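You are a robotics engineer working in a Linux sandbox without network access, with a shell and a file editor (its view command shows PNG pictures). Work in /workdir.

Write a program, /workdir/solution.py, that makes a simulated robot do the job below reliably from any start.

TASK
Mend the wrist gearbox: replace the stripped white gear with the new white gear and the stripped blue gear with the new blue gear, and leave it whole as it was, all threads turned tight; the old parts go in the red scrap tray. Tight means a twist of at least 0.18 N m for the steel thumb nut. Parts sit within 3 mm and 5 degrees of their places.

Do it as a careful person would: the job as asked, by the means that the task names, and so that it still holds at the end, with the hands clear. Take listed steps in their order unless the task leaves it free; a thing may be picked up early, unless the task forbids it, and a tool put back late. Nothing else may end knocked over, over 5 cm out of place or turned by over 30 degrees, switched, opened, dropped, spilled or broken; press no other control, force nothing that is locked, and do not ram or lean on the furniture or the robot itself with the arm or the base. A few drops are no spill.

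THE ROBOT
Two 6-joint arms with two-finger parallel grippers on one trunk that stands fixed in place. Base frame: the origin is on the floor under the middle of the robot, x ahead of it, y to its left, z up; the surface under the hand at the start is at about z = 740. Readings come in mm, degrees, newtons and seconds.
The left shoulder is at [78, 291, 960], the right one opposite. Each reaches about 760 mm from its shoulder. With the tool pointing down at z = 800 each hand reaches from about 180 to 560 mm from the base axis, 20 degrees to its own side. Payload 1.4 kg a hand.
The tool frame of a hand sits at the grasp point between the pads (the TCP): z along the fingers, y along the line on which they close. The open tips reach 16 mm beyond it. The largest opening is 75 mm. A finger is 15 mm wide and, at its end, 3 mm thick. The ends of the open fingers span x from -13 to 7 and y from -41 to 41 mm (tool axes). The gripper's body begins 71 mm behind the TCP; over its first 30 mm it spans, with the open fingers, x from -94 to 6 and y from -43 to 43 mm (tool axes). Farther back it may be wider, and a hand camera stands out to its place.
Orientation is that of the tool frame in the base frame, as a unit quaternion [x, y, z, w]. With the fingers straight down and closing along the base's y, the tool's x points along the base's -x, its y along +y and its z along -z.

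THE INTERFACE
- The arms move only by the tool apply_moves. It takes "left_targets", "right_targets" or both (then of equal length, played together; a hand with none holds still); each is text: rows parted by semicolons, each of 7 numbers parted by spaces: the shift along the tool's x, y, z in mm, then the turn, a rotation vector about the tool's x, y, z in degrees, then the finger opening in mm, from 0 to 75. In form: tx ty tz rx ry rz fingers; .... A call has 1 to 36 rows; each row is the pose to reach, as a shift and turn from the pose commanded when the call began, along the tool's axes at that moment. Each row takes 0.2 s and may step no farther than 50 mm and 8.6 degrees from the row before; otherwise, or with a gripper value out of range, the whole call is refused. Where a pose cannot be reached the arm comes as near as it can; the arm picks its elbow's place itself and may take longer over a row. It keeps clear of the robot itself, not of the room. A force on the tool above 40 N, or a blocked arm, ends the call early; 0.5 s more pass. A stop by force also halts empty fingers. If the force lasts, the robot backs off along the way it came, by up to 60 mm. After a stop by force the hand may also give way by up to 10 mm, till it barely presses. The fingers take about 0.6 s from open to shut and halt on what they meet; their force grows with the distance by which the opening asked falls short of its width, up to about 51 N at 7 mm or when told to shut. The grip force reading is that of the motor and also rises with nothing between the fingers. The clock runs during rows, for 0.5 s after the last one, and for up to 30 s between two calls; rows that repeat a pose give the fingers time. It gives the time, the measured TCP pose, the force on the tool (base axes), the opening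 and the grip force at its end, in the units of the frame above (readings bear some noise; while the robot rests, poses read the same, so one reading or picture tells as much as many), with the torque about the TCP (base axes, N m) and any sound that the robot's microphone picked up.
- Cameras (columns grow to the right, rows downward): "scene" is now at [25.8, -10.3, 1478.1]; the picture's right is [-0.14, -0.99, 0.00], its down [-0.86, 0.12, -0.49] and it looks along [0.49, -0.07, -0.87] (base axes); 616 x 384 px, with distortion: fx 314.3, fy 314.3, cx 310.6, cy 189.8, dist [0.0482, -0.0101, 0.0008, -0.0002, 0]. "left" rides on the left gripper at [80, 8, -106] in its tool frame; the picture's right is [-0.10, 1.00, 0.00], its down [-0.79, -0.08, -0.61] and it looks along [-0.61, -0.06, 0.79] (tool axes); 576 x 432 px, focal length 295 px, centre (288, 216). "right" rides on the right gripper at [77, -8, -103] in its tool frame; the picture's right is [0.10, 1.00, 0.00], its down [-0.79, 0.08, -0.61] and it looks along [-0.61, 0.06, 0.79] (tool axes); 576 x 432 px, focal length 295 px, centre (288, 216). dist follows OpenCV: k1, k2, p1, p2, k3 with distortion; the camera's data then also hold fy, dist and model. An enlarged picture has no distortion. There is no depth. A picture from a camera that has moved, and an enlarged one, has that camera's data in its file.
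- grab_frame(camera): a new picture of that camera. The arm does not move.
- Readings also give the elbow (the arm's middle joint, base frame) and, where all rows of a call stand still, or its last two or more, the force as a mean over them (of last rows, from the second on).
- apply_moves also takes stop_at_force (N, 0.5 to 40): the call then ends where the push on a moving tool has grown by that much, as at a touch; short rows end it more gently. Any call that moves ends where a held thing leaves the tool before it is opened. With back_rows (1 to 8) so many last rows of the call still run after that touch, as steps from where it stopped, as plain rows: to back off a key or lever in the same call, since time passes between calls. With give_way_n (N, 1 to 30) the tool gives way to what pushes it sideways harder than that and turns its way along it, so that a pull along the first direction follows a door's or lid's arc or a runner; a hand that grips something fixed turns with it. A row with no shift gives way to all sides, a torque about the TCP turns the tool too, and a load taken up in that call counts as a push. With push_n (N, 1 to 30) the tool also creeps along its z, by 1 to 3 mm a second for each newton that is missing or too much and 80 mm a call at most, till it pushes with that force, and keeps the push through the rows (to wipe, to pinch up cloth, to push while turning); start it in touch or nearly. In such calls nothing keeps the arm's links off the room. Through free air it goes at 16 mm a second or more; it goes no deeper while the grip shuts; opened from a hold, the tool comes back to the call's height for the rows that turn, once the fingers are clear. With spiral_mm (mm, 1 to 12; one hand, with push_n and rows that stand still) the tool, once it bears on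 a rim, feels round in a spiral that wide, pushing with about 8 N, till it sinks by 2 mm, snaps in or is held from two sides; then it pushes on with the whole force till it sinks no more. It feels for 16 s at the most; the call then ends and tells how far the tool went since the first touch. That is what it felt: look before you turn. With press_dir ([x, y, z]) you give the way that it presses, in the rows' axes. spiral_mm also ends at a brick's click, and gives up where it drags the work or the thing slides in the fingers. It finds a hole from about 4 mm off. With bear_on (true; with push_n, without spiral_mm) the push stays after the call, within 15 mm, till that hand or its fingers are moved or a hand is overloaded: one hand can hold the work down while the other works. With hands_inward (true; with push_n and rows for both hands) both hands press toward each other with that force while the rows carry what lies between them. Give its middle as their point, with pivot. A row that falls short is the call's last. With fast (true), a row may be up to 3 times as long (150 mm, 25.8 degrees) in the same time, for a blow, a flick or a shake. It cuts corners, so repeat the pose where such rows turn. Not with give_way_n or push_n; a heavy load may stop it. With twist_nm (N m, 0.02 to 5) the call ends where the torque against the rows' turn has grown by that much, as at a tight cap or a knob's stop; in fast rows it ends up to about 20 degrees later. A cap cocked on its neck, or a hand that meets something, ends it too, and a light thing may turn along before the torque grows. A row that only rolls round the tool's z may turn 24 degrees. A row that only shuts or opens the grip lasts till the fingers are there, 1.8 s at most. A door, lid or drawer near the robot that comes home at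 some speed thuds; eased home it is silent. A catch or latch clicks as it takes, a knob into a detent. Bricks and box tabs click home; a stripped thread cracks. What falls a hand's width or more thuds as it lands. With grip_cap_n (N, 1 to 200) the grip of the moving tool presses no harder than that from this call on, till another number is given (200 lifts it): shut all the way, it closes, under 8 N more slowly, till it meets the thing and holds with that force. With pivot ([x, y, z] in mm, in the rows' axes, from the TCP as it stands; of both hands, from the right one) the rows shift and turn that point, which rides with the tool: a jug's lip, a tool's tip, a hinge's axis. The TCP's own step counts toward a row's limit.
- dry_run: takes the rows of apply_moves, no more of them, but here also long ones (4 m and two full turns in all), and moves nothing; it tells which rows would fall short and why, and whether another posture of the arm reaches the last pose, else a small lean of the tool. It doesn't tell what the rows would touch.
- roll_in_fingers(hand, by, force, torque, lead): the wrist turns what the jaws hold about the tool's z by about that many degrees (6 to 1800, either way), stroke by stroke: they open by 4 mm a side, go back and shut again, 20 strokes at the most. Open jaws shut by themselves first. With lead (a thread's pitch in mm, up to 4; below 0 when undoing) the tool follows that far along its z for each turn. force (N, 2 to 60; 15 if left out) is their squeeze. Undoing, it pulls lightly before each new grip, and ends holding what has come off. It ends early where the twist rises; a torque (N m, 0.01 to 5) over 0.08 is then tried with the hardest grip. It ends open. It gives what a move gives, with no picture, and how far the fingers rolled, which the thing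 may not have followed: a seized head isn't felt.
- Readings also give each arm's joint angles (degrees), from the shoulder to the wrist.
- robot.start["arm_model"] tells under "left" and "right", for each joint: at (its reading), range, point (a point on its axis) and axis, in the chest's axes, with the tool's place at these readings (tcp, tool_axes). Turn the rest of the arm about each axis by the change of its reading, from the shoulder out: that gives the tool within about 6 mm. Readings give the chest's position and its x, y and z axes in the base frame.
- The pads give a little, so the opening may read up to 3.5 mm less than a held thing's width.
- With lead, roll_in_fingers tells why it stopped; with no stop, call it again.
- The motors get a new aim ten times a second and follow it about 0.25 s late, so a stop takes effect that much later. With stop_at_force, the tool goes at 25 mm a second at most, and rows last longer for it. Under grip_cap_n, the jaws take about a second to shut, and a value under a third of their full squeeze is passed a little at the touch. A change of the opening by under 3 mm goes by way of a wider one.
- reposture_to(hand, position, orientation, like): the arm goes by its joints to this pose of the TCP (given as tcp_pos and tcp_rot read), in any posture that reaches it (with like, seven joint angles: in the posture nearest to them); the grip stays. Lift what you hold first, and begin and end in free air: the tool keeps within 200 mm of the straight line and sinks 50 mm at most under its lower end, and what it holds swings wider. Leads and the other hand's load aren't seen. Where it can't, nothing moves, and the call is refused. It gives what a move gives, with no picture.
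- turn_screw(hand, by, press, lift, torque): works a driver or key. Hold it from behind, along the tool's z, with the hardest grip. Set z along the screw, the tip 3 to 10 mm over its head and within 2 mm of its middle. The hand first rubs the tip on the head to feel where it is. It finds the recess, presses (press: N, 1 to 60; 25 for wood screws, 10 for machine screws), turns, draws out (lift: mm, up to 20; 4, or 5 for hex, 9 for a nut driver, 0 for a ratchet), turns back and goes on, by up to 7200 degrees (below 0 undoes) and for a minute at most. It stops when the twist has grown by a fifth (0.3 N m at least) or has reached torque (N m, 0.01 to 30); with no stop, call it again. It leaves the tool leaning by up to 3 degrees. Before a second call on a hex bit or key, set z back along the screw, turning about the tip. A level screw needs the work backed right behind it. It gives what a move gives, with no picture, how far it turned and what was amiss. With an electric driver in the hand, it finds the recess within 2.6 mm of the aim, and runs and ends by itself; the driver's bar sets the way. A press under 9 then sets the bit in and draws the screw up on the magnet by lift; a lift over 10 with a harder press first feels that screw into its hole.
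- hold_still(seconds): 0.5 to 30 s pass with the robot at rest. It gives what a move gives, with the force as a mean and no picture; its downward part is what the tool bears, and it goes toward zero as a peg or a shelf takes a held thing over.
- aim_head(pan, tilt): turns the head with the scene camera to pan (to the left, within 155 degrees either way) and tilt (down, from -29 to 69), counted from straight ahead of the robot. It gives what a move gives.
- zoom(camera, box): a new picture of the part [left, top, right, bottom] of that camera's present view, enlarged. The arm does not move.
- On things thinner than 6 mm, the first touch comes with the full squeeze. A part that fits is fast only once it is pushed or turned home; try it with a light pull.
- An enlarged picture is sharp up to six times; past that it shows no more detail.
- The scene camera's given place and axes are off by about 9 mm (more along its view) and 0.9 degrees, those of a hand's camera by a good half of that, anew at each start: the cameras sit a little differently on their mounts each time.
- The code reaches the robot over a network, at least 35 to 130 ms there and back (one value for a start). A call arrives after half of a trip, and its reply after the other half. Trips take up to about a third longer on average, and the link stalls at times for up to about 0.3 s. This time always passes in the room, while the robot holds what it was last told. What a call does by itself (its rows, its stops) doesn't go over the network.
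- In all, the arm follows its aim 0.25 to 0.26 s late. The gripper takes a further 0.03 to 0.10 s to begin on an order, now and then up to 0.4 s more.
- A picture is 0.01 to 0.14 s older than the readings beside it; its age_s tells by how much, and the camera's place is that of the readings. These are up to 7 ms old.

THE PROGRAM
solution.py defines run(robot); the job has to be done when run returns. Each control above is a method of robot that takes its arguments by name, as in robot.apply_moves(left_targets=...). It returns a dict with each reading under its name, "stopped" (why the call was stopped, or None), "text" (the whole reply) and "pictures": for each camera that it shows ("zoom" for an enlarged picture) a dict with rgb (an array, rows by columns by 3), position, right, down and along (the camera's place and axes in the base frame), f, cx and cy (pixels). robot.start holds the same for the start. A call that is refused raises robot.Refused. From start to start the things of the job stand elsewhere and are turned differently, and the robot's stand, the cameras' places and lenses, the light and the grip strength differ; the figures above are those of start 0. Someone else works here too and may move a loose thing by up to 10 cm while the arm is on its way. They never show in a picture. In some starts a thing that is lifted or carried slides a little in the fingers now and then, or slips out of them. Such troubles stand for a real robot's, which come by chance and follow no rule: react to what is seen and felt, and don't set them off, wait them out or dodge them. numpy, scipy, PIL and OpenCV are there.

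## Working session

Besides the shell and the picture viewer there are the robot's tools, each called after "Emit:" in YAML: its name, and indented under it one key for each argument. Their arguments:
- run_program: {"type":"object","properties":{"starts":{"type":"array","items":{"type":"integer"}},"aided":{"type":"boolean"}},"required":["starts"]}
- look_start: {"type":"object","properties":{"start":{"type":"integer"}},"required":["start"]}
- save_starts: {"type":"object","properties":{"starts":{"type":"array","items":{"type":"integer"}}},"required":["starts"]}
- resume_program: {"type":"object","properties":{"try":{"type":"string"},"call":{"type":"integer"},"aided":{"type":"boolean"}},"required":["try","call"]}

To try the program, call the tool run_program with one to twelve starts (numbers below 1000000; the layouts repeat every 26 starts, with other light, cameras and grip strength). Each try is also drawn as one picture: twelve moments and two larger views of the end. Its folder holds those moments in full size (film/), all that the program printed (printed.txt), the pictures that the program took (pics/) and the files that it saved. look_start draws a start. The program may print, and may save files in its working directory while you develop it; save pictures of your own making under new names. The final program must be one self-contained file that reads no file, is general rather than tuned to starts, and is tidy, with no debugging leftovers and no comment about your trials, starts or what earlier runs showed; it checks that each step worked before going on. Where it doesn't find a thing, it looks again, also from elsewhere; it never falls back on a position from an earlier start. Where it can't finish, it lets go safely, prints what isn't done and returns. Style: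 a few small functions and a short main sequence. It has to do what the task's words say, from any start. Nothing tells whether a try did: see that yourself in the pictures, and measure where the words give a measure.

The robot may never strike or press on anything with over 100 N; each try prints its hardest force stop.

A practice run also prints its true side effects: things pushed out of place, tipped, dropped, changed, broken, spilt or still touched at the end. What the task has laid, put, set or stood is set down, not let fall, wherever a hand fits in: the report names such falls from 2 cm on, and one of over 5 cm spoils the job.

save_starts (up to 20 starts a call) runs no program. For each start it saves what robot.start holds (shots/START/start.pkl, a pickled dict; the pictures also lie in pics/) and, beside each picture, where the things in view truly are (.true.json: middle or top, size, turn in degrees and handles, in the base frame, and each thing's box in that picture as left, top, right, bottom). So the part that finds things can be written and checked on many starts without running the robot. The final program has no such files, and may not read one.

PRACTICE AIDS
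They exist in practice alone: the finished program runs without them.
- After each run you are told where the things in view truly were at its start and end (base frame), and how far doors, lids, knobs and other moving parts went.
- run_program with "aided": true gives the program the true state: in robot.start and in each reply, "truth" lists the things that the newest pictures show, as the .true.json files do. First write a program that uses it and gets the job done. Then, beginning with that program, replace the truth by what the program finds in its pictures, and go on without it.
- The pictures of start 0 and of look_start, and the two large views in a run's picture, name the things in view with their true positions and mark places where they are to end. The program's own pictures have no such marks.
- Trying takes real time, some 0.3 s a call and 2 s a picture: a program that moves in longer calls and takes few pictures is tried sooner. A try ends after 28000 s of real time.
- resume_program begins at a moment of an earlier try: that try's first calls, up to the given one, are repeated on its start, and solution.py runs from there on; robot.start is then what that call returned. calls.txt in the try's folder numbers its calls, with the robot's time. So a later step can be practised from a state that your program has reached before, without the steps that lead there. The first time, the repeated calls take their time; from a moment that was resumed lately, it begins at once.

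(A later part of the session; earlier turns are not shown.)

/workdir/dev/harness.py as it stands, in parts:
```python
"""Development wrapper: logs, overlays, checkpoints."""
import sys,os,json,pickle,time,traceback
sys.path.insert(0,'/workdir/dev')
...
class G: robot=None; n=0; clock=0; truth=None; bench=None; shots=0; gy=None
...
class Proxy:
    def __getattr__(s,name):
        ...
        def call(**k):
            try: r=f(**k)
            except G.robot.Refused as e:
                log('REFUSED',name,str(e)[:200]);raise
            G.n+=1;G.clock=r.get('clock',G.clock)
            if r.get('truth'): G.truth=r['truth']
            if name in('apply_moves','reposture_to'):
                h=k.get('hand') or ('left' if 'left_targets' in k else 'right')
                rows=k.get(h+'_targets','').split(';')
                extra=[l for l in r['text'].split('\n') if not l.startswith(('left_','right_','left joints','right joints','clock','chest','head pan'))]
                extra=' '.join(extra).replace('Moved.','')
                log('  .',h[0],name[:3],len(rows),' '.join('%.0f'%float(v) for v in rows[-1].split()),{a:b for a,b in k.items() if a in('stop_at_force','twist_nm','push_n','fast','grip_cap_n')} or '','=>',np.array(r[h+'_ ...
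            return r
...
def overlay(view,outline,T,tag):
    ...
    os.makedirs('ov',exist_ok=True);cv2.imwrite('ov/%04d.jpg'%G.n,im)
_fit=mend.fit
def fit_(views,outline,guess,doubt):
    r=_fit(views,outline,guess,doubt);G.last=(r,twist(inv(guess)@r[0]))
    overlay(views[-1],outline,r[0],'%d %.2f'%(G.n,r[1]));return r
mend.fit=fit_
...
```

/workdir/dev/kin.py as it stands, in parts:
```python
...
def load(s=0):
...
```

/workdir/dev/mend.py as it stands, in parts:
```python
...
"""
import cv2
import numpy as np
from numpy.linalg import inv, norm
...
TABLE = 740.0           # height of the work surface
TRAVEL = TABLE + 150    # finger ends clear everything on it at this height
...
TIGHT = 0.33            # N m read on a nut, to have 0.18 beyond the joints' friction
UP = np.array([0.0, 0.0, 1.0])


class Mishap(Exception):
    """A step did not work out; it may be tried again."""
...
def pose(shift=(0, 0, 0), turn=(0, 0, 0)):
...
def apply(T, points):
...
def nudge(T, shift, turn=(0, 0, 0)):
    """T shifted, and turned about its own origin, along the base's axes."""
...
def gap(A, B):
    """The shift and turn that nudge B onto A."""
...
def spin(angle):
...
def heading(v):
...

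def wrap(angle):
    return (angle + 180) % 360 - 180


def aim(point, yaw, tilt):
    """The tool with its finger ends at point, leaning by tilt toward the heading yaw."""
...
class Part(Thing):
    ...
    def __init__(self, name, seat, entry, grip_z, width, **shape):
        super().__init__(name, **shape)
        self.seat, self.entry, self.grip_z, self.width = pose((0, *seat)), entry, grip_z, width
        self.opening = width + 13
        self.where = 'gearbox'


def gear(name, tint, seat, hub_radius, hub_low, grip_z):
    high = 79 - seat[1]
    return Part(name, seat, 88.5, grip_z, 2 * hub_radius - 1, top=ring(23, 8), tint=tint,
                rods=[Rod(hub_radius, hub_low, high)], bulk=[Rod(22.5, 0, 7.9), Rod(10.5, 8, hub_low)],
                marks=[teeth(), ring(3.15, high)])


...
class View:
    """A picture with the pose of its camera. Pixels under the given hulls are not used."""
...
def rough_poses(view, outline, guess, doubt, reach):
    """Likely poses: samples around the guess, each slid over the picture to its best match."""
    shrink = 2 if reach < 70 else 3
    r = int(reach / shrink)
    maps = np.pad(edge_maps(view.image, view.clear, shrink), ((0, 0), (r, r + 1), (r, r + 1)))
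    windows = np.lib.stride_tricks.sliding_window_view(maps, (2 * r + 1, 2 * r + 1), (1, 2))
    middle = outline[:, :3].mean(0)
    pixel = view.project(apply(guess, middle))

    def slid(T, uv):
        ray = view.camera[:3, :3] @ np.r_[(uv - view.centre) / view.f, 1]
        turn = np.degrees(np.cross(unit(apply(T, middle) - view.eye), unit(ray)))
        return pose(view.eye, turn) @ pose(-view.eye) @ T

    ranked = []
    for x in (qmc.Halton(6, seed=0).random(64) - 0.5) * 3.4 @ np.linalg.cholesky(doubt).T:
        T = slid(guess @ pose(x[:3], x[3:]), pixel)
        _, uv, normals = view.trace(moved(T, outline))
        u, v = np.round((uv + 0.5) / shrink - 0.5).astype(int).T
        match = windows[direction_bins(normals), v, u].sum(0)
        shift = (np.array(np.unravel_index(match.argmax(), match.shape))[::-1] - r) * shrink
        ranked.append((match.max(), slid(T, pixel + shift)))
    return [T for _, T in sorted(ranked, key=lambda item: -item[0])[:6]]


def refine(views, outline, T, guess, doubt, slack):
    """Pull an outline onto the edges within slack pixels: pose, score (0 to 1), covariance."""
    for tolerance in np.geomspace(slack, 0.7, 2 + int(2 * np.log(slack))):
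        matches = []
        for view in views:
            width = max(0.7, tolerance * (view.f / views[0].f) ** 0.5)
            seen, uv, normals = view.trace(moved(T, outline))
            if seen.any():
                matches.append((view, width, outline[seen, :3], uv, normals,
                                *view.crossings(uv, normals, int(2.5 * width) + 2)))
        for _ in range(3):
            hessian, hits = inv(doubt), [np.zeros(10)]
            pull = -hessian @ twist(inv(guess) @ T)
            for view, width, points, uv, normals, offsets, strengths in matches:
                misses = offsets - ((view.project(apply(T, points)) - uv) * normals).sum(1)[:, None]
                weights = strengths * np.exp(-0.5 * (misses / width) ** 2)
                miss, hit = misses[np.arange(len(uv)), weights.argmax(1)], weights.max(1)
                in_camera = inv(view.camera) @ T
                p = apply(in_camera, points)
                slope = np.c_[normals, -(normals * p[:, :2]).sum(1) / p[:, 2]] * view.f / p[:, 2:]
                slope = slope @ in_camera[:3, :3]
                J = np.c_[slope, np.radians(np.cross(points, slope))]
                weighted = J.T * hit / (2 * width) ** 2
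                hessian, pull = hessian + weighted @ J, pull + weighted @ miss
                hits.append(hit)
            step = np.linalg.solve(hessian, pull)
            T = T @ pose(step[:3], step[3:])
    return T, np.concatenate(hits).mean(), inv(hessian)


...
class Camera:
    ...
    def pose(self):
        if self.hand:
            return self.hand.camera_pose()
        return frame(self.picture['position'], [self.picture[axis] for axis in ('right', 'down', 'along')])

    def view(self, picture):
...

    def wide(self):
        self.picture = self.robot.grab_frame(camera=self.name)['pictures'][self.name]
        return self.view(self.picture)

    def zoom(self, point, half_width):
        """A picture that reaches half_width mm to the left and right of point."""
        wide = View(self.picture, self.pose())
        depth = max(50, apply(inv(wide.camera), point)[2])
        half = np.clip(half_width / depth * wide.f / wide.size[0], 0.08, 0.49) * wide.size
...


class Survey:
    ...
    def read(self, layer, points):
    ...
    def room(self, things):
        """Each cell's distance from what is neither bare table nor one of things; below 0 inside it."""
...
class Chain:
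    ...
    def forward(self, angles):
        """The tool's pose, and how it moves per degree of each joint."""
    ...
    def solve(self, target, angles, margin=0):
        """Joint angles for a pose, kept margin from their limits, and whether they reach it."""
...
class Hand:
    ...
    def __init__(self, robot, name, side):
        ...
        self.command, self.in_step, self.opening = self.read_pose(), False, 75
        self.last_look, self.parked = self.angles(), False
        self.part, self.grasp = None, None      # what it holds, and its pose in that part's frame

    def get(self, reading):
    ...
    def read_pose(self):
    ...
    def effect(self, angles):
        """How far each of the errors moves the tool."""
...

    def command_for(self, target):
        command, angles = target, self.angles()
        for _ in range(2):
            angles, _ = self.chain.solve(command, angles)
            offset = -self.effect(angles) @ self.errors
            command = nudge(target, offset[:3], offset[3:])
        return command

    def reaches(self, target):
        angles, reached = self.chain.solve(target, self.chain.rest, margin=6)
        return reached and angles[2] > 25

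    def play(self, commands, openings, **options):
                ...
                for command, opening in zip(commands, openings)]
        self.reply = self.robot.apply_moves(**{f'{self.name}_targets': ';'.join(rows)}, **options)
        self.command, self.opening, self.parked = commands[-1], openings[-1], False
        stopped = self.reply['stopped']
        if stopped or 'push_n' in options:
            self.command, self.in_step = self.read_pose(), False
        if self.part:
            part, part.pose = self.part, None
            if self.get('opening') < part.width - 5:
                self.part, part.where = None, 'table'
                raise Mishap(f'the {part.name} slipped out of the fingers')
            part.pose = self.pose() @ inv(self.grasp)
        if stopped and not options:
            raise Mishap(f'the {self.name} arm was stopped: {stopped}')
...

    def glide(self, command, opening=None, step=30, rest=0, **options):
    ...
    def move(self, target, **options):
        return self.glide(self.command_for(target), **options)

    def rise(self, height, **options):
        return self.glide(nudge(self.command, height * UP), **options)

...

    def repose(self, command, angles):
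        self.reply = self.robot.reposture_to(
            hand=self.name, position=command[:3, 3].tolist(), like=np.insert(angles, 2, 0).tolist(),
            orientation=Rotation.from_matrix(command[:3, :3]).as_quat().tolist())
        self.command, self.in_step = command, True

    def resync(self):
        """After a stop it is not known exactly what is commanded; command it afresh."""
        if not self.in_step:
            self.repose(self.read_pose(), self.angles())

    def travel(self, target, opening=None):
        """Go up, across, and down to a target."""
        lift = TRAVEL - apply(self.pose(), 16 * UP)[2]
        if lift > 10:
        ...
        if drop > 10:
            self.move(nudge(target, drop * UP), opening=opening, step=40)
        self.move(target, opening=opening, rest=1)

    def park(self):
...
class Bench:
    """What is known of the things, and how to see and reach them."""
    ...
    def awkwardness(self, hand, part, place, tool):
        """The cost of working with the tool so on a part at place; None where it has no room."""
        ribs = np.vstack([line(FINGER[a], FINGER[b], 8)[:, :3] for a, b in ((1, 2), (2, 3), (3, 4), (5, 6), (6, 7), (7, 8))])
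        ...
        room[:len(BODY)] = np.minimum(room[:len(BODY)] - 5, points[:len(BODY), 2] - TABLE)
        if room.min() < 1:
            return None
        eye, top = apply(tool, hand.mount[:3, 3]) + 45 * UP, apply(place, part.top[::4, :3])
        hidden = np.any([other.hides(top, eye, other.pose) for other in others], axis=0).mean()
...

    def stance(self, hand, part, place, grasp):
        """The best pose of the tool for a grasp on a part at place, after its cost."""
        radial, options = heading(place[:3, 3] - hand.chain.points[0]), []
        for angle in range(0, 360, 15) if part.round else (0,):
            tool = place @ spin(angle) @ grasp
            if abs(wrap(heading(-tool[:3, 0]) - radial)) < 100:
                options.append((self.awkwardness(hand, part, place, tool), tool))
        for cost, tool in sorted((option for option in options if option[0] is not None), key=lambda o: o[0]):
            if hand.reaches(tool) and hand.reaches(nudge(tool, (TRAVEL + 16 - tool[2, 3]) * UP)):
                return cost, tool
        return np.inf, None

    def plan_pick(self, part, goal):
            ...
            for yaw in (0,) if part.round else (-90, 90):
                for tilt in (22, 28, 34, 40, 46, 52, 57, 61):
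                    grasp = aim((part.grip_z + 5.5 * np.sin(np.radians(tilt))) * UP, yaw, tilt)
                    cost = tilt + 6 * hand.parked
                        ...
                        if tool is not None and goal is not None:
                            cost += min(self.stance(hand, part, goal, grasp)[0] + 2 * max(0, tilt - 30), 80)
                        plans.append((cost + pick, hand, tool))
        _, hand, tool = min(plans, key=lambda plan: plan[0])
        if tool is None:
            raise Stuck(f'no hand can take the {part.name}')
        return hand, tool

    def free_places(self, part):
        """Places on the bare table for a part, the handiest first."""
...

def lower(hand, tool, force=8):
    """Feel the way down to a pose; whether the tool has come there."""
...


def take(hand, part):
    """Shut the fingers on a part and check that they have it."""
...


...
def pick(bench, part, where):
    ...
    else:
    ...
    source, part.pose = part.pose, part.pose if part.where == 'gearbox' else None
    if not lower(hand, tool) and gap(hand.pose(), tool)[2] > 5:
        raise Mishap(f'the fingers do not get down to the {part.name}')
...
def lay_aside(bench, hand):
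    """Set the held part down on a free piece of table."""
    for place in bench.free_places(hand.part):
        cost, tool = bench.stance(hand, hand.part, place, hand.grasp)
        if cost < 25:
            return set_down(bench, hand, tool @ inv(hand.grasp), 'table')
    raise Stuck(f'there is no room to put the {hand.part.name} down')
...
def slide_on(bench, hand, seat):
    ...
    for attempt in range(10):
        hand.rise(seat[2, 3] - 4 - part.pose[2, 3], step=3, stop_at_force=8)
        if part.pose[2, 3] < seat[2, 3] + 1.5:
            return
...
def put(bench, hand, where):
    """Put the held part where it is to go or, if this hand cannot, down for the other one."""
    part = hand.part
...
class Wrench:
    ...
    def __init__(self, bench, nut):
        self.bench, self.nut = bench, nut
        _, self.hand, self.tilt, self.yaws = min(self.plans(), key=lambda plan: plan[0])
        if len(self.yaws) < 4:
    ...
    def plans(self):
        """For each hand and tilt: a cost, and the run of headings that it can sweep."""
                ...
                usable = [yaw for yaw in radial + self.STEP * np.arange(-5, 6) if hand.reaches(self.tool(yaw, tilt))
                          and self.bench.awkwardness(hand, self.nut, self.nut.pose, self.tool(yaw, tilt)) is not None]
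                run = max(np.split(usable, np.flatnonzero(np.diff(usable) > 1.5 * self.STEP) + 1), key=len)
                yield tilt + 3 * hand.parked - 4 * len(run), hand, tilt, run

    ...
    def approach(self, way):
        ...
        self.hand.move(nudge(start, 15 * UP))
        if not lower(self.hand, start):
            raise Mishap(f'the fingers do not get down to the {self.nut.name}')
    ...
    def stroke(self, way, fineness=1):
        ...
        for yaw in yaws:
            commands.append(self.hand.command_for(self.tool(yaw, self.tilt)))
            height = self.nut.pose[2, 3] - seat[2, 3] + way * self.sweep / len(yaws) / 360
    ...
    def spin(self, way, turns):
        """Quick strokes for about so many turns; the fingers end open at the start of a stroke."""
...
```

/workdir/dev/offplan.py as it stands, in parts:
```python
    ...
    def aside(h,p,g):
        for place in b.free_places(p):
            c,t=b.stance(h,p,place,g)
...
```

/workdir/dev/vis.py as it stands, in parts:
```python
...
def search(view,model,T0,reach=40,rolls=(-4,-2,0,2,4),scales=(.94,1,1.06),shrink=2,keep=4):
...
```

```bash
cd /workdir; awk '$1>=386 && $1<=401 || $1>=452 && $1<=463 || $1>=58 && $1<=62 || $1>=251 && $1<=261' runs/021_start0/log.txt | cut -c1-215 | sed 's/  */ /g; s/the force on the tool.*//'; grep -i -E "click|thud|crack|sound|heard" runs/021_start*/log.txt | cut -c1-250 | head
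```

```text
 58 133 . l app 19 -0 0 -0 -0 -0 0 38 {'fast': True} => [493.3 141.2 855. ] o 38.3 F [-6. 1. -0.] Mz 0.06 
 59 138 . l app 19 -0 0 -0 -0 -0 0 38 {'fast': True} => [492.1 142.4 854.2] o 38.3 F [-3. 0. -0.] Mz 0.02 
 60 143 . l app 19 -0 0 -0 -0 -0 0 38 {'fast': True} => [492.3 142.3 854.6] o 38.3 F [-4. 1. -0.] Mz -0.04 
 60 143 > pull_off
 61 144 . l app 1 -0 0 -0 -0 0 0 0 => [491.4 142.1 854.3] o 24.5 F [ 2. -1. 2.] Mz 0.02 
 62 145 . l app 3 -3 0 -8 -0 0 0 0 {'stop_at_force': 10} => [490.9 141.8 861.2] o 24.5 F [-3. 1. -1.] Mz 0.03 
 62 145 < pull_off left thumb nut to seat [0. 0. 6. 0. 0. 0.]
 62 145 ==== STEP 2 lay the left thumb nut aside real 176
 62 145 > put left table
 62 145 > lay_aside left
 62 145 > set_down left table
 251 454 orient left 0.66 d [ 0.1 -1.2 0.2 -0.1 -0.1 0. ] off [-10.8 0.9 -1.9 -2. 1.8 0.2]
 252 456 . l app 2 4 -3 8 1 -0 -0 0 => [482.6 82.3 879. ] o 11.3 F [ 2. -1. -0.] Mz 0.02 
 252 456 > line_up left
 253 456 . l app 2 -2 -2 4 0 0 -0 0 => [486.3 79.1 876.2] o 11.3 F [-3. 2. -0.] Mz -0.02 
 254 458 . l app 2 1 -0 1 0 0 -0 0 => [486.5 79.2 874.5] o 11.3 F [0. 1. 0.] Mz -0.03 
 255 459 . l app 2 1 -0 1 -0 -0 0 0 => [484.6 79.3 872.1] o 11.3 F [ 1. -1. 0.] Mz 0.03 
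 256 460 . l app 2 -2 0 -1 0 -0 0 0 => [486.7 79.3 872.7] o 11.3 F [-2. 1. -1.] Mz 0.01 
 257 461 . l app 2 1 -0 -1 -0 0 0 0 => [485.5 78.1 873.7] o 11.3 F [-2. 1. -1.] Mz 0.03 
 258 462 . l app 2 0 1 0 -0 0 -0 0 => [485.3 79.9 872.7] o 11.3 F [ 2. -1. 0.] Mz 0.04 
 258 462 < line_up new white gear to seat [ -0.4 0.8 49.9 0.1 0. -88.6]
 258 462 > slide_on left
 259 466 . l app 18 22 -1 49 0 -0 -0 0 {'stop_at_force': 8} => [485.4 79.3 830.7] o 11.3 F [-3. 1. 1.] Mz -0.04 stopped in row 17 (left hand): 
 260 467 . l app 2 -0 -0 0 -1 0 -3 0 {'stop_at_force': 20} => [485.2 78.5 830.7] o 11.3 F [-1. -1. 0.] Mz -0.01 
 261 468 . l app 4 5 -0 11 -0 0 -0 0 {'stop_at_force': 8} => [484.6 78.2 822.5] o 11.3 F [-5. 2. 0.] Mz -0.02 stopped in row 4 (left hand): 
 261 468 < slide_on new white gear to seat [ -1.7 -0.3 -0.2 -0.6 0. -85.9]
 261 468 > release left gearbox
 386 660 . l app 19 0 -0 0 -0 -0 -0 38 {'fast': True} => [487.8 130.9 853.6] o 38.3 F [-2. 2. 0.] Mz -0.03 
 387 664 . l app 19 0 -0 0 0 -0 0 38 {'fast': True} => [488.6 130.6 851.8] o 38.2 F [ 2. -0. -0.] Mz -0.03 
 388 670 . l app 19 0 -0 0 0 -0 -0 38 {'fast': True} => [487.8 130.6 851.6] o 38.3 F [-1. 2. -1.] Mz -0.02 
 389 674 . l app 19 0 -0 0 0 -0 -0 38 {'fast': True} => [488.5 130.2 852.3] o 38.3 F [-5. 4. -0.] Mz 0.0 
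 389 674 > tighten
 390 676 . l app 1 0 0 0 0 -0 0 0 => [488.5 130.6 852.4] o 24.1 F [ 1. -0. 2.] Mz -0.01 
 391 680 . l app 20 -7 5 6 45 0 111 0 {'twist_nm': 0.22} => [492. 138.9 850. ] o 24.1 F [-6. -0. 0.] Mz 0.03 
 392 681 . l app 1 0 0 -0 -0 -0 -0 38 => [491.4 139.6 849.7] o 38.2 F [-4. 1. -1.] Mz -0.01 
 393 685 . l app 16 -10 -5 1 -45 -0 -111 38 => [488.8 130.1 851.1] o 38.2 F [-5. 3. -0.] Mz -0.02 
 393 685 > tighten
 394 686 . l app 1 0 0 0 -0 -0 0 0 => [488.5 130.8 851.4] o 24.3 F [ 3. -2. 2.] Mz -0.01 
 395 688 . l app 20 -8 5 6 45 0 111 0 {'twist_nm': 0.22} => [488.7 133.3 851.5] o 24.3 F [-3. 2. -2.] Mz -0.07 stopped in row 5 (left hand): the torque grew by the amount asked; the commanded pose is now the me
 396 689 . l app 2 -0 0 0 2 -0 4 0 => [488.8 134. 851.4] o 24.3 F [ 2. -2. 0.] Mz 0.22 
 397 690 . l app 2 -0 0 0 2 -0 4 0 => [488.8 134.2 851.4] o 24.3 F [ 3. -2. 1.] Mz 0.29 
 398 691 . l app 2 -0 0 0 2 -0 4 0 => [488.8 134.4 851.4] o 24.3 F [ 2. -3. -0.] Mz 0.31 
 399 692 . l app 2 -0 0 0 2 -0 4 0 => [488.7 134.1 851.1] o 24.3 F [-1. -1. 1.] Mz 0.38 
 400 693 . l app 1 0 0 0 0 0 0 38 => [488.1 134.9 851.5] o 38.3 F [ 3. -1. 0.] Mz 0.04 
 401 694 . l app 2 -19 1 -41 0 0 -0 38 => [490.5 134.1 895.5] o 38.3 F [-5. 1. 0.] Mz -0.02 
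 401 694 ==== STEP 15 put the right thumb nut on real 846
 401 694 > pick right thumb nut gearbox
 452 815 . r app 19 0 -0 0 -0 0 0 38 {'fast': True} => [494.6 -50.3 848.7] o 37.8 F [-3. -1. -0.] Mz 0.02 
 453 820 . r app 19 0 -0 0 -0 0 0 38 {'fast': True} => [493.9 -49.4 848.4] o 38.0 F [-3. -1. -0.] Mz 0.04 
 453 820 > tighten
 454 821 . r app 1 0 0 0 -0 0 -0 0 => [491.6 -49.7 847.5] o 24.8 F [4. 2. 1.] Mz 0.02 
 455 826 . r app 20 -8 5 3 45 -0 111 0 {'twist_nm': 0.22} => [485.8 -39.2 847.6] o 24.8 F [-3. -1. -1.] Mz 0.02 
 456 827 . r app 1 -0 0 0 -0 0 0 38 => [487.7 -40.4 848. ] o 38.0 F [-2. -1. -1.] Mz 0.03 
 457 831 . r app 16 -8 -5 4 -45 0 -111 38 => [494. -49.5 849. ] o 38.0 F [-1. 0. 1.] Mz 0.01 
 457 831 > tighten
 458 832 . r app 1 0 -0 0 -0 -0 -0 0 => [491.5 -49.7 848.5] o 24.8 F [1. 0. 2.] Mz 0.0 
 459 835 . r app 20 -8 5 3 45 -0 111 0 {'twist_nm': 0.22} => [485.7 -47.1 847.8] o 24.8 F [-1. 0. -0.] Mz -0.02 stopped in row 9 (right hand): the torque grew by the amount asked; the commanded pose is now the 
 460 836 . r app 2 -0 1 0 1 -0 4 0 => [485.4 -46.6 847.9] o 24.8 F [3. 1. 0.] Mz 0.24 
 461 837 . r app 2 -0 1 0 1 -0 4 0 => [485.4 -46.5 848.1] o 24.8 F [ 1. -0. 1.] Mz 0.35 
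 462 838 . r app 1 -0 0 0 -0 0 -0 38 => [485.7 -46.3 848.4] o 37.8 F [-2. -1. 0.] Mz 0.04 
 463 839 . r app 2 -16 0 -42 -0 0 -0 38 => [485.6 -46.5 891.6] o 37.8 F [ 1. 0. -2.] Mz 0.03 
 463 839 PRINT done
```

```bash
cd /workdir; cat > /tmp/t.py <<'E'
import sys;sys.path.insert(0,'/workdir/dev')
from mend import *
import pickle
np.set_printoptions(precision=0,suppress=True,linewidth=200)
class R: start=pickle.load(open('/workdir/shots/0/start.pkl','rb'))
b=Bench(R);h=b.hands[1]
for p,y,t in(((480.9,37.7,902.7),15,27.5),((547.9,-31.7,894.7),30,34),((551.1,-31.4,879.4),30,34),((548.1,-32.7,883.6),30,34),((484.9,75.4,901.8),30,28)):
    T=aim((0,0,0),y,t);T[:3,3]=p;a,ok=h.chain.solve(T,h.chain.rest);print(ok,a,gap(T,h.chain.forward(a)[0]))
E
python3 /tmp/t.py; grep -c "out of reach" runs/021_*/log.txt; grep "out of reach" runs/021_*/log.txt | cut -c1-90
```

```text
True [ 40.  50.  52.  53. 101.  23.] [ 0.  0.  0. -0.  0. -0.]
True [29. 45. 64. 36. 89. -1.] [ 0.  0.  0. -0.  0. -0.]
True [29. 47. 65. 34. 89. -1.] [ 0.  0.  0. -0.  0.  0.]
True [29. 46. 66. 34. 89. -1.] [ 0.  0.  0. -0.  0.  0.]
True [42. 59. 37. 57. 96. 11.] [ 0.  0.  0. -0.  0. -0.]
runs/021_start0/log.txt:5
runs/021_start57/log.txt:8
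runs/021_start0/log.txt:  77   163   . l app 8 1 4 13 22 -0 56 38  => [490.6 -36.4 869.2] 
runs/021_start0/log.txt: 103   267   . l app 2 -15 2 -40 0 0 0 0  => [489.9 -33.6 866.6] o
runs/021_start0/log.txt: 150   334   . r app 4 -135 9 47 11 1 28 25  => [480.9  37.7 902.7
runs/021_start0/log.txt: 159   343   . r app 1 -1 2 4 0 0 1 25  => [482.5  41.4 904.1] o 2
runs/021_start0/log.txt: 205   399   . r app 2 -26 -0 -49 -0 -0 -0 25  => [484.8  76.1 888
runs/021_start57/log.txt: 190   379   . r app 12 50 470 5 -15 -4 -39 35  => [547.9 -31.7 8
runs/021_start57/log.txt: 197   387   . r app 5 -52 4 -120 0 0 0 25  => [551.1 -31.4 879.4
runs/021_start57/log.txt: 225   428   . r app 5 -54 4 -124 -0 0 -0 25  => [553.9 -26.8 895
runs/021_start57/log.txt: 247   461   . r app 14 -95 527 129 -17 3 -42 35  => [540.2 -17.6
runs/021_start57/log.txt: 254   470   . r app 5 -48 4 -111 -0 0 -0 25  => [545.5 -16.4 880
runs/021_start57/log.txt: 276   503   . r app 14 -94 527 129 -17 3 -42 35  => [540.6 -16.4
runs/021_start57/log.txt: 283   512   . r app 4 -48 4 -110 -0 0 -0 25  => [549.1  -7.6 880
runs/021_start57/log.txt: 297   532   . r app 5 -56 5 -129 -0 0 0 25  => [541.6 -12.3 887.
```

```bash
cd /workdir; python3 - <<'E'
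s=open('dev/mend.py').read()
def rep(a,b,n=1):
    global s
    assert s.count(a)==n,(s.count(a),a)
    s=s.replace(a,b)
rep("""    def wide(self):
        self.picture =""","""    def wide(self):
        if self.hand:
            self.hand.settle()
        self.picture =""")
rep("""        wide = View(self.picture, self.pose())
        depth""","""        if self.hand:
            self.hand.settle()
        wide = View(self.picture, self.pose())
        depth""")
rep("self.last_look, self.parked = self.angles(), False","self.last_look, self.parked, self.still = self.angles(), False, True")
rep("""    def command_for(self, target):
        command, angles = target, self.angles()
        for _ in range(2):
            angles, _ = self.chain.solve(command, angles)
            offset = -self.effect(angles) @ self.errors
            command = nudge(target, offset[:3], offset[3:])
        return command

    def reaches(self, target):
        angles, reached = self.chain.solve(target, self.chain.rest, margin=6)
        return reached and angles[2] > 25
""","""    def solve(self, target):
        \"\"\"The command that brings the tool to a pose, and the joint angles near it.\"\"\"
        command, angles = target, self.chain.rest
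        for _ in range(2):
            angles, _ = self.chain.solve(command, angles)
            offset = -self.effect(angles) @ self.errors
            command = nudge(target, offset[:3], offset[3:])
        return command, angles

    def strain(self, target):
        \"\"\"How much too straight the elbow is at a pose to feel well; infinite if it is out of reach.\"\"\"
        angles, reached = self.chain.solve(*self.solve(target), margin=5)
        return max(0, 55 - angles[2]) if reached and angles[2] > 22 else np.inf

    def reaches(self, target):
        return self.strain(target) < np.inf

    def update(self, reply):
        \"\"\"Take in new readings, and follow the held part.\"\"\"
        self.reply, part = reply, self.part
        if part and self.get('opening') < part.width - 5:
            self.part, part.pose, part.where = None, None, 'table'
            raise Mishap(f'the {part.name} slipped out of the fingers')
        if part:
            part.pose = self.pose() @ inv(self.grasp)

    def settle(self):
        \"\"\"Come to rest for a picture, which is a little older than the readings.\"\"\"
        for _ in range(4):
            if not self.still:
                before = self.read_pose()
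                self.update(self.robot.hold_still(seconds=0.5))
                self.still = norm(gap(self.read_pose(), before)) < 2
""")
rep("""        self.reply = self.robot.apply_moves(**{f'{self.name}_targets': ';'.join(rows)}, **options)
        self.command, self.opening, self.parked = commands[-1], openings[-1], False
        stopped = self.reply['stopped']
        if stopped or 'push_n' in options:
            self.command, self.in_step = self.read_pose(), False
        if self.part:
            part, part.pose = self.part, None
            if self.get('opening') < part.width - 5:
                self.part, part.where = None, 'table'
                raise Mishap(f'the {part.name} slipped out of the fingers')
            part.pose = self.pose() @ inv(self.grasp)
        if stopped""","""        self.reply = self.robot.apply_moves(**{f'{self.name}_targets': ';'.join(rows)}, **options)
        self.command, self.opening, self.parked, self.still = commands[-1], openings[-1], False, False
        stopped = self.reply['stopped']
        if stopped or 'push_n' in options or 'out of reach' in self.reply['text']:
            self.command, self.in_step = self.read_pose(), False
        self.update(self.reply)
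        if stopped""")
rep("return self.glide(self.command_for(target), **options)","return self.glide(self.solve(target)[0], **options)")
rep("commands.append(self.hand.command_for(self.tool(yaw, self.tilt)))","commands.append(self.hand.solve(self.tool(yaw, self.tilt))[0])")
rep("""    def rise(self, height, **options):""","""    def feel(self, target, beyond=0):
        \"\"\"Go down to a pose, or a little beyond, till the tool touches; how high over it that is.

        The joints' friction can pass for a light touch, so an early one is tried again harder.
        \"\"\"
        for force in (8, 12, 17):
            stopped = self.move(nudge(target, -beyond * UP), step=4, stop_at_force=force)
            height = gap(self.pose(), target)[2]
            if not stopped or height < 2:
                break
        return height

    def rise(self, height, **options):""")
rep("""    def repose(self, command, angles):
        self.reply = self.robot.reposture_to(
            hand=self.name, position=command[:3, 3].tolist(), like=np.insert(angles, 2, 0).tolist(),
            orientation=Rotation.from_matrix(command[:3, :3]).as_quat().tolist())
        self.command, self.in_step = command, True

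    def resync(self):
        \"\"\"After a stop it is not known exactly what is commanded; command it afresh.\"\"\"
        if not self.in_step:
            self.repose(self.read_pose(), self.angles())
""","""    def resync(self):
        \"\"\"After a stop it is not known exactly what is commanded; command the present pose afresh.\"\"\"
        if not self.in_step:
            self.command, self.in_step, self.still = self.read_pose(), True, False
            self.update(self.robot.reposture_to(
                hand=self.name, position=self.get('tcp_pos').tolist(), orientation=self.get('tcp_rot').tolist(),
                like=self.get('joint angles').tolist()))
""")
rep("""            self.move(nudge(target, drop * UP), opening=opening, step=40)
""","""            self.move(nudge(target, drop * UP), opening=opening, step=40)
            self.resync()
""")
rep("""        for cost, tool in sorted((option for option in options if option[0] is not None), key=lambda o: o[0]):
            if hand.reaches(tool) and hand.reaches(nudge(tool, (TRAVEL + 16 - tool[2, 3]) * UP)):
                return cost, tool
        return np.inf, None
""","""        best = np.inf, None
        for cost, tool in sorted(options, key=first):
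            if cost < best[0] and hand.reaches(nudge(tool, (TABLE + 140 - tool[2, 3]) * UP)):
                best = min(best, (cost + hand.strain(tool), tool), key=first)
        return best
""")
rep("""place; None where it has no room.""","""place; infinite where it has no room.""")
rep("""        if room.min() < 1:
            return None
""","""        if room.min() < 1:
            return np.inf
""")
rep("self.tool(yaw, tilt)) is not None]","self.tool(yaw, tilt)) < np.inf]")
rep("yield tilt + 3 * hand.parked - 4 * len(run), hand, tilt, run","""strain = max((hand.strain(self.tool(yaw, tilt)) for yaw in run), default=0)
                yield tilt + 3 * hand.parked - 4 * len(run) + strain / 2, hand, tilt, run""")
rep("min(plans, key=lambda plan: plan[0])","min(plans, key=first)")
rep("min(self.plans(), key=lambda plan: plan[0])","min(self.plans(), key=first)")
rep("sorted(ranked, key=lambda item: -item[0])[:6]","sorted(ranked, key=first)[-6:]")
rep("+ 2 * max(0, tilt - 30), 80)","+ 4 * max(0, tilt - 30), 80)")
rep("import cv2\n","from operator import itemgetter\n\nimport cv2\n")
rep("UP = np.array([0.0, 0.0, 1.0])\n","UP = np.array([0.0, 0.0, 1.0])\nfirst = itemgetter(0)\n")
a=s.index("def lower(hand, tool");b=s.index("def take(hand, part)")
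s=s[:a]+s[b:]
rep("if not lower(hand, tool) and gap(hand.pose(), tool)[2] > 5:","if hand.feel(tool) > 5:")
rep("if not lower(self.hand, start):","if self.hand.feel(start) > 4:")
rep("""    for _ in range(3):
        touched = hand.move(nudge(place @ hand.grasp, -10 * UP), step=4, stop_at_force=7)
        if part.pose[2, 3] < place[2, 3] + 4:
            break
    if not touched or part.pose[2, 3] > place[2, 3] + 8:
""","""    if hand.feel(place @ hand.grasp, beyond=10) > 8:
""")
rep("""        hand.rise(seat[2, 3] - 4 - part.pose[2, 3], step=3, stop_at_force=8)
""","""        hand.rise(seat[2, 3] - 4 - part.pose[2, 3], step=3, stop_at_force=8 + attempt)
""")
open('dev/mend.py','w').write(s)
s=open('dev/harness.py').read()
rep("'Mz',r[h+'_moment'][2],extra[:260])","'Mz',r[h+'_moment'][2],'e%.0f'%r[h+'_joint angles'][3],extra[:260])")
rep("extra=' '.join(extra).replace('Moved.','')","extra=' '.join(extra).replace('Moved.','').replace(': the force on the tool changed by as much as was asked; the commanded pose now lies on the row\\'s line, as far along as the tool got','')")
rep("""    overlay(views[-1],outline,r[0],'%d %.2f'%(G.n,r[1]));return r""","""    overlay(views[-1],outline,r[0],'        %.2f'%(r[1]))
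    vs=[dict(v.__dict__,image=None) for v in views];pickle.dump((vs,outline,guess,doubt),gzip.open('ov/%04d.pkl.gz'%G.n,'wb',1));return r""")
rep("import sys,os,json","import gzip,sys,os,json")
rep("_fit=mend.fit\n","""_vi=View.__init__
def vi(v,p,*a): _vi(v,p,*a);v.raw=p['rgb']
View.__init__=vi
_fit=mend.fit
""")
open('dev/harness.py','w').write(s)
E
python3 dev/offplan.py | cut -c1-520 | grep -E "start(52|57|60|68|69)"
```

```text
start52 50.0 W:l t22 -81..39 [385.  20.] l y-36 t22 W:r t22 -29..91 [340.  60.] r y61 t22 |bar: l y-90 t22 -> [310. -80.] l y-90 t22 |brass: r y45 t22 -> [400. 100.] r y30 t22 |s blue: r y15 t28 -> r y15 t28 |s white: r y15 t28 -> r y0 t28 |new white: l y-0 t22 -> l y-15 t22 |new blue: l y-15 t22 -> l y-0 t22 |brass: r y30 t22 -> r y45 t22 |bar: l y-90 t22 -> l y-90 t22 |leftN: l y-30 t22 -> l y-15 t22 W:l t22 -81..39 |rightN: l y-60 t22 -> l y-30 t22 W:r t22 -29..91 9s
start57 -150.0 W:r t22 -31..89 [385. -80.] r y29 t22 W:r t22 -52..68 [340. -40.] r y23 t22 |bar: r y90 t22 -> [ 310. -180.] r y90 t22 |brass: r y45 t22 -> [415. -20.] r y30 t22 |s blue: r y15 t22 -> r y-15 t22 |s white: r y15 t22 -> r y-15 t22 |new white: r y30 t34 -> r y15 t34 |new blue: r y45 t40 -> r y15 t40 |brass: r y30 t22 -> r y45 t22 |bar: r y90 t22 -> r y90 t22 |leftN: r y30 t22 -> r y15 t22 W:r t22 -31..89 |rightN: r y30 t22 -> r y-0 t22 W:r t22 -52..68 18s
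start60 -100.0 W:r t22 -26..94 [400. -40.] r y19 t22 W:r t22 -45..75 [340. -20.] r y60 t22 |bar: r y90 t22 -> [385. 120.] r y90 t22 |brass: r y45 t22 -> [ 400. -160.] r y15 t22 |s blue: r y15 t22 -> r y0 t22 |s white: r y15 t22 -> r y-15 t22 |new white: r y45 t22 -> r y15 t22 |new blue: l y-0 t28 -> l y-30 t28 |brass: r y15 t22 -> r y45 t22 |bar: r y90 t22 -> r y90 t22 |leftN: r y30 t22 -> r y30 t22 W:r t22 -26..94 |rightN: r y60 t22 -> r y15 t22 W:r t22 -45..75 14s
start68 -150.0 W:r t22 -31..89 [385. -80.] r y29 t22 W:r t22 -52..68 [340. -40.] r y23 t22 |bar: r y90 t22 -> [ 310. -180.] r y90 t22 |brass: r y45 t22 -> [415. -20.] r y30 t22 |s blue: r y15 t22 -> r y-15 t22 |s white: r y15 t22 -> r y-15 t22 |new white: STUCK no hand can take the new white 14s
start69 -100.0 W:r t22 -26..94 [355. -80.] r y49 t22 W:r t22 -45..75 [340. -20.] r y60 t22 |bar: r y90 t22 -> [ 325. -220.] r y90 t22 |brass: r y45 t22 -> [385.  40.] r y30 t22 |s blue: r y15 t22 -> r y0 t22 |s white: r y15 t22 -> r y-15 t22 |new white: r y30 t22 -> r y15 t22 |new blue: r y-0 t34 -> r y15 t34 |brass: r y30 t22 -> r y45 t22 |bar: r y90 t22 -> r y90 t22 |leftN: r y60 t22 -> r y30 t22 W:r t22 -26..94 |rightN: r y60 t22 -> r y15 t22 W:r t22 -45..75 14s
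```

```bash
cd /workdir; cat > dev/ed.py <<'E'
class Ed:
    def __init__(s,f): s.f=f;s.s=open(f).read()
    def __call__(s,a,b,n=1):
        assert s.s.count(a)==n,(s.s.count(a),a)
        s.s=s.s.replace(a,b)
    def between(s,a,b,new):
        assert s.s.count(a)==1,(s.s.count(a),a)
        i=s.s.index(a);j=s.s.index(b,i+1);s.s=s.s[:i]+new+s.s[j:]
    def save(s): open(s.f,'w').write(s.s)
E
PYTHONPATH=dev python3 - <<'E'
from ed import Ed
rep=Ed('dev/mend.py')
rep("""        self.where = 'gearbox'

""","""        self.where = 'gearbox'

    def grasp(self, yaw, tilt):
        \"\"\"The tool's pose on it. The flatter the fingers lie, the farther in and up they go.\"\"\"
        top = max([self.height] + [rod.high for rod in self.rods])
        height = np.interp(tilt, (45, 62), (self.grip_z + 5.5 * np.sin(np.radians(tilt)), top - 2))
        return aim(apply(spin(yaw), (np.interp(tilt, (25, 55), (0, 3.5)), 0, height)), yaw, tilt)

""")
rep("grasp = aim((part.grip_z + 5.5 * np.sin(np.radians(tilt))) * UP, yaw, tilt)","grasp = part.grasp(yaw, tilt)")
rep("(22, 28, 34, 40, 46, 52, 57, 61)","(22, 28, 34, 40, 46, 52, 57, 61, 63)")
rep("""        for angle in range(0, 360, 15) if part.round else (0,):
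            tool = place @ spin(angle) @ grasp
            if abs(wrap(heading(-tool[:3, 0]) - radial)) < 100:
                options.append((self.awkwardness(hand, part, place, tool), tool))
""","""        ahead = radial - heading(-(place @ grasp)[:3, 0])
        for angle in ahead + np.arange(-90, 91, 15) if part.round else (0,):
            tool = place @ spin(angle) @ grasp
            options.append((self.awkwardness(hand, part, place, tool), tool))
""")
rep("""    for place in bench.free_places(hand.part):
        cost, tool = bench.stance(hand, hand.part, place, hand.grasp)
        if cost < 25:
""","""    for rank, place in enumerate(bench.free_places(hand.part)):
        cost, tool = bench.stance(hand, hand.part, place, hand.grasp)
        if cost < 20 + rank / 2:
""")
rep.save()
rep=Ed('dev/offplan.py')
rep("for place in b.free_places(p):","for rank,place in enumerate(b.free_places(p)):");rep("c<25","c<20+rank/2");rep.save()
E
python3 dev/offplan.py | cut -c1-620 | grep -E "start(52|68)|STUCK"
```

```text
start52 50.0 W:l t22 -81..39 [385.  20.] l y-26 t22 W:r t22 -29..91 [340.  60.] r y67 t22 |bar: l y-90 t22 -> [310. -80.] l y-90 t22 |brass: r y52 t22 -> [400. 100.] r y35 t22 |s blue: r y9 t28 -> r y12 t28 |s white: r y12 t28 -> r y4 t28 |new white: l y-9 t22 -> l y-12 t22 |new blue: l y-14 t22 -> l y-0 t22 |brass: r y35 t22 -> r y52 t22 |bar: l y-90 t22 -> l y-90 t22 |leftN: l y-26 t22 -> l y-21 t22 W:l t22 -81..39 |rightN: r y67 t22 -> r y16 t22 W:r t22 -29..91 10s
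start68 -150.0 W:r t22 -31..89 [385. -80.] r y19 t22 W:r t22 -52..68 [340. -40.] r y28 t22 |bar: r y90 t22 -> [ 310. -180.] r y90 t22 |brass: r y45 t22 -> [415. -20.] r y23 t22 |s blue: r y4 t22 -> r y-14 t22 |s white: r y8 t22 -> r y-22 t22 |new white: l y-20 t63 -> l y-29 t63 |new blue: l y-27 t40 -> l y-31 t40 |brass: r y23 t22 -> r y45 t22 |bar: r y90 t22 -> r y90 t22 |leftN: r y19 t22 -> r y14 t22 W:r t22 -31..89 |rightN: r y28 t22 -> r y8 t22 W:r t22 -52..68 27s
```

```bash
cd /workdir; PYTHONPATH=dev python3 - <<'E'
from ed import Ed
rep=Ed('dev/mend.py')
rep("""    if tool is None:
        lay_aside(bench, hand)
""","""    if tool is None or lean(tool) > 43:
        lay_aside(bench, hand)
""")
rep("""if this hand cannot, down for the other one.""","""if this hold does not suit that, down for a new one.""")
rep("""def wrap(angle):""","""def lean(T):
    \"\"\"The angle between a frame's z and the vertical.\"\"\"
    return np.degrees(np.arccos(min(1, abs(T[2, 2]))))


def wrap(angle):""")
rep.save()
E
cat > dev/sum.py <<'E'
import sys,re,glob
for d in sys.argv[1:]:
  for f in sorted(glob.glob('/workdir/runs/%s*/log.txt'%d)):
    L=open(f).read().split('\n');print('##',f.split('/')[-2],L[-2][:60], 'reach',sum('out of reach' in l for l in L),'spiral',sum('push_n' in l for l in L))
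    for l in L:
        l=re.sub(' +',' ',l)
        m=re.search(r' (see|orient|mount) .*? (\d\.\d\d) ',l)
        if m and float(m.group(2))<(.5 if m.group(1)=='see' else .55) and 'scene gearbox' not in l or re.search('click|thud|crack|sound|heard|left the tool|REFUSED|above 40|blocked',l): print('   ',l[:230])
E
echo '{}' > dev/cfg.json
```

```text
(no output)
```

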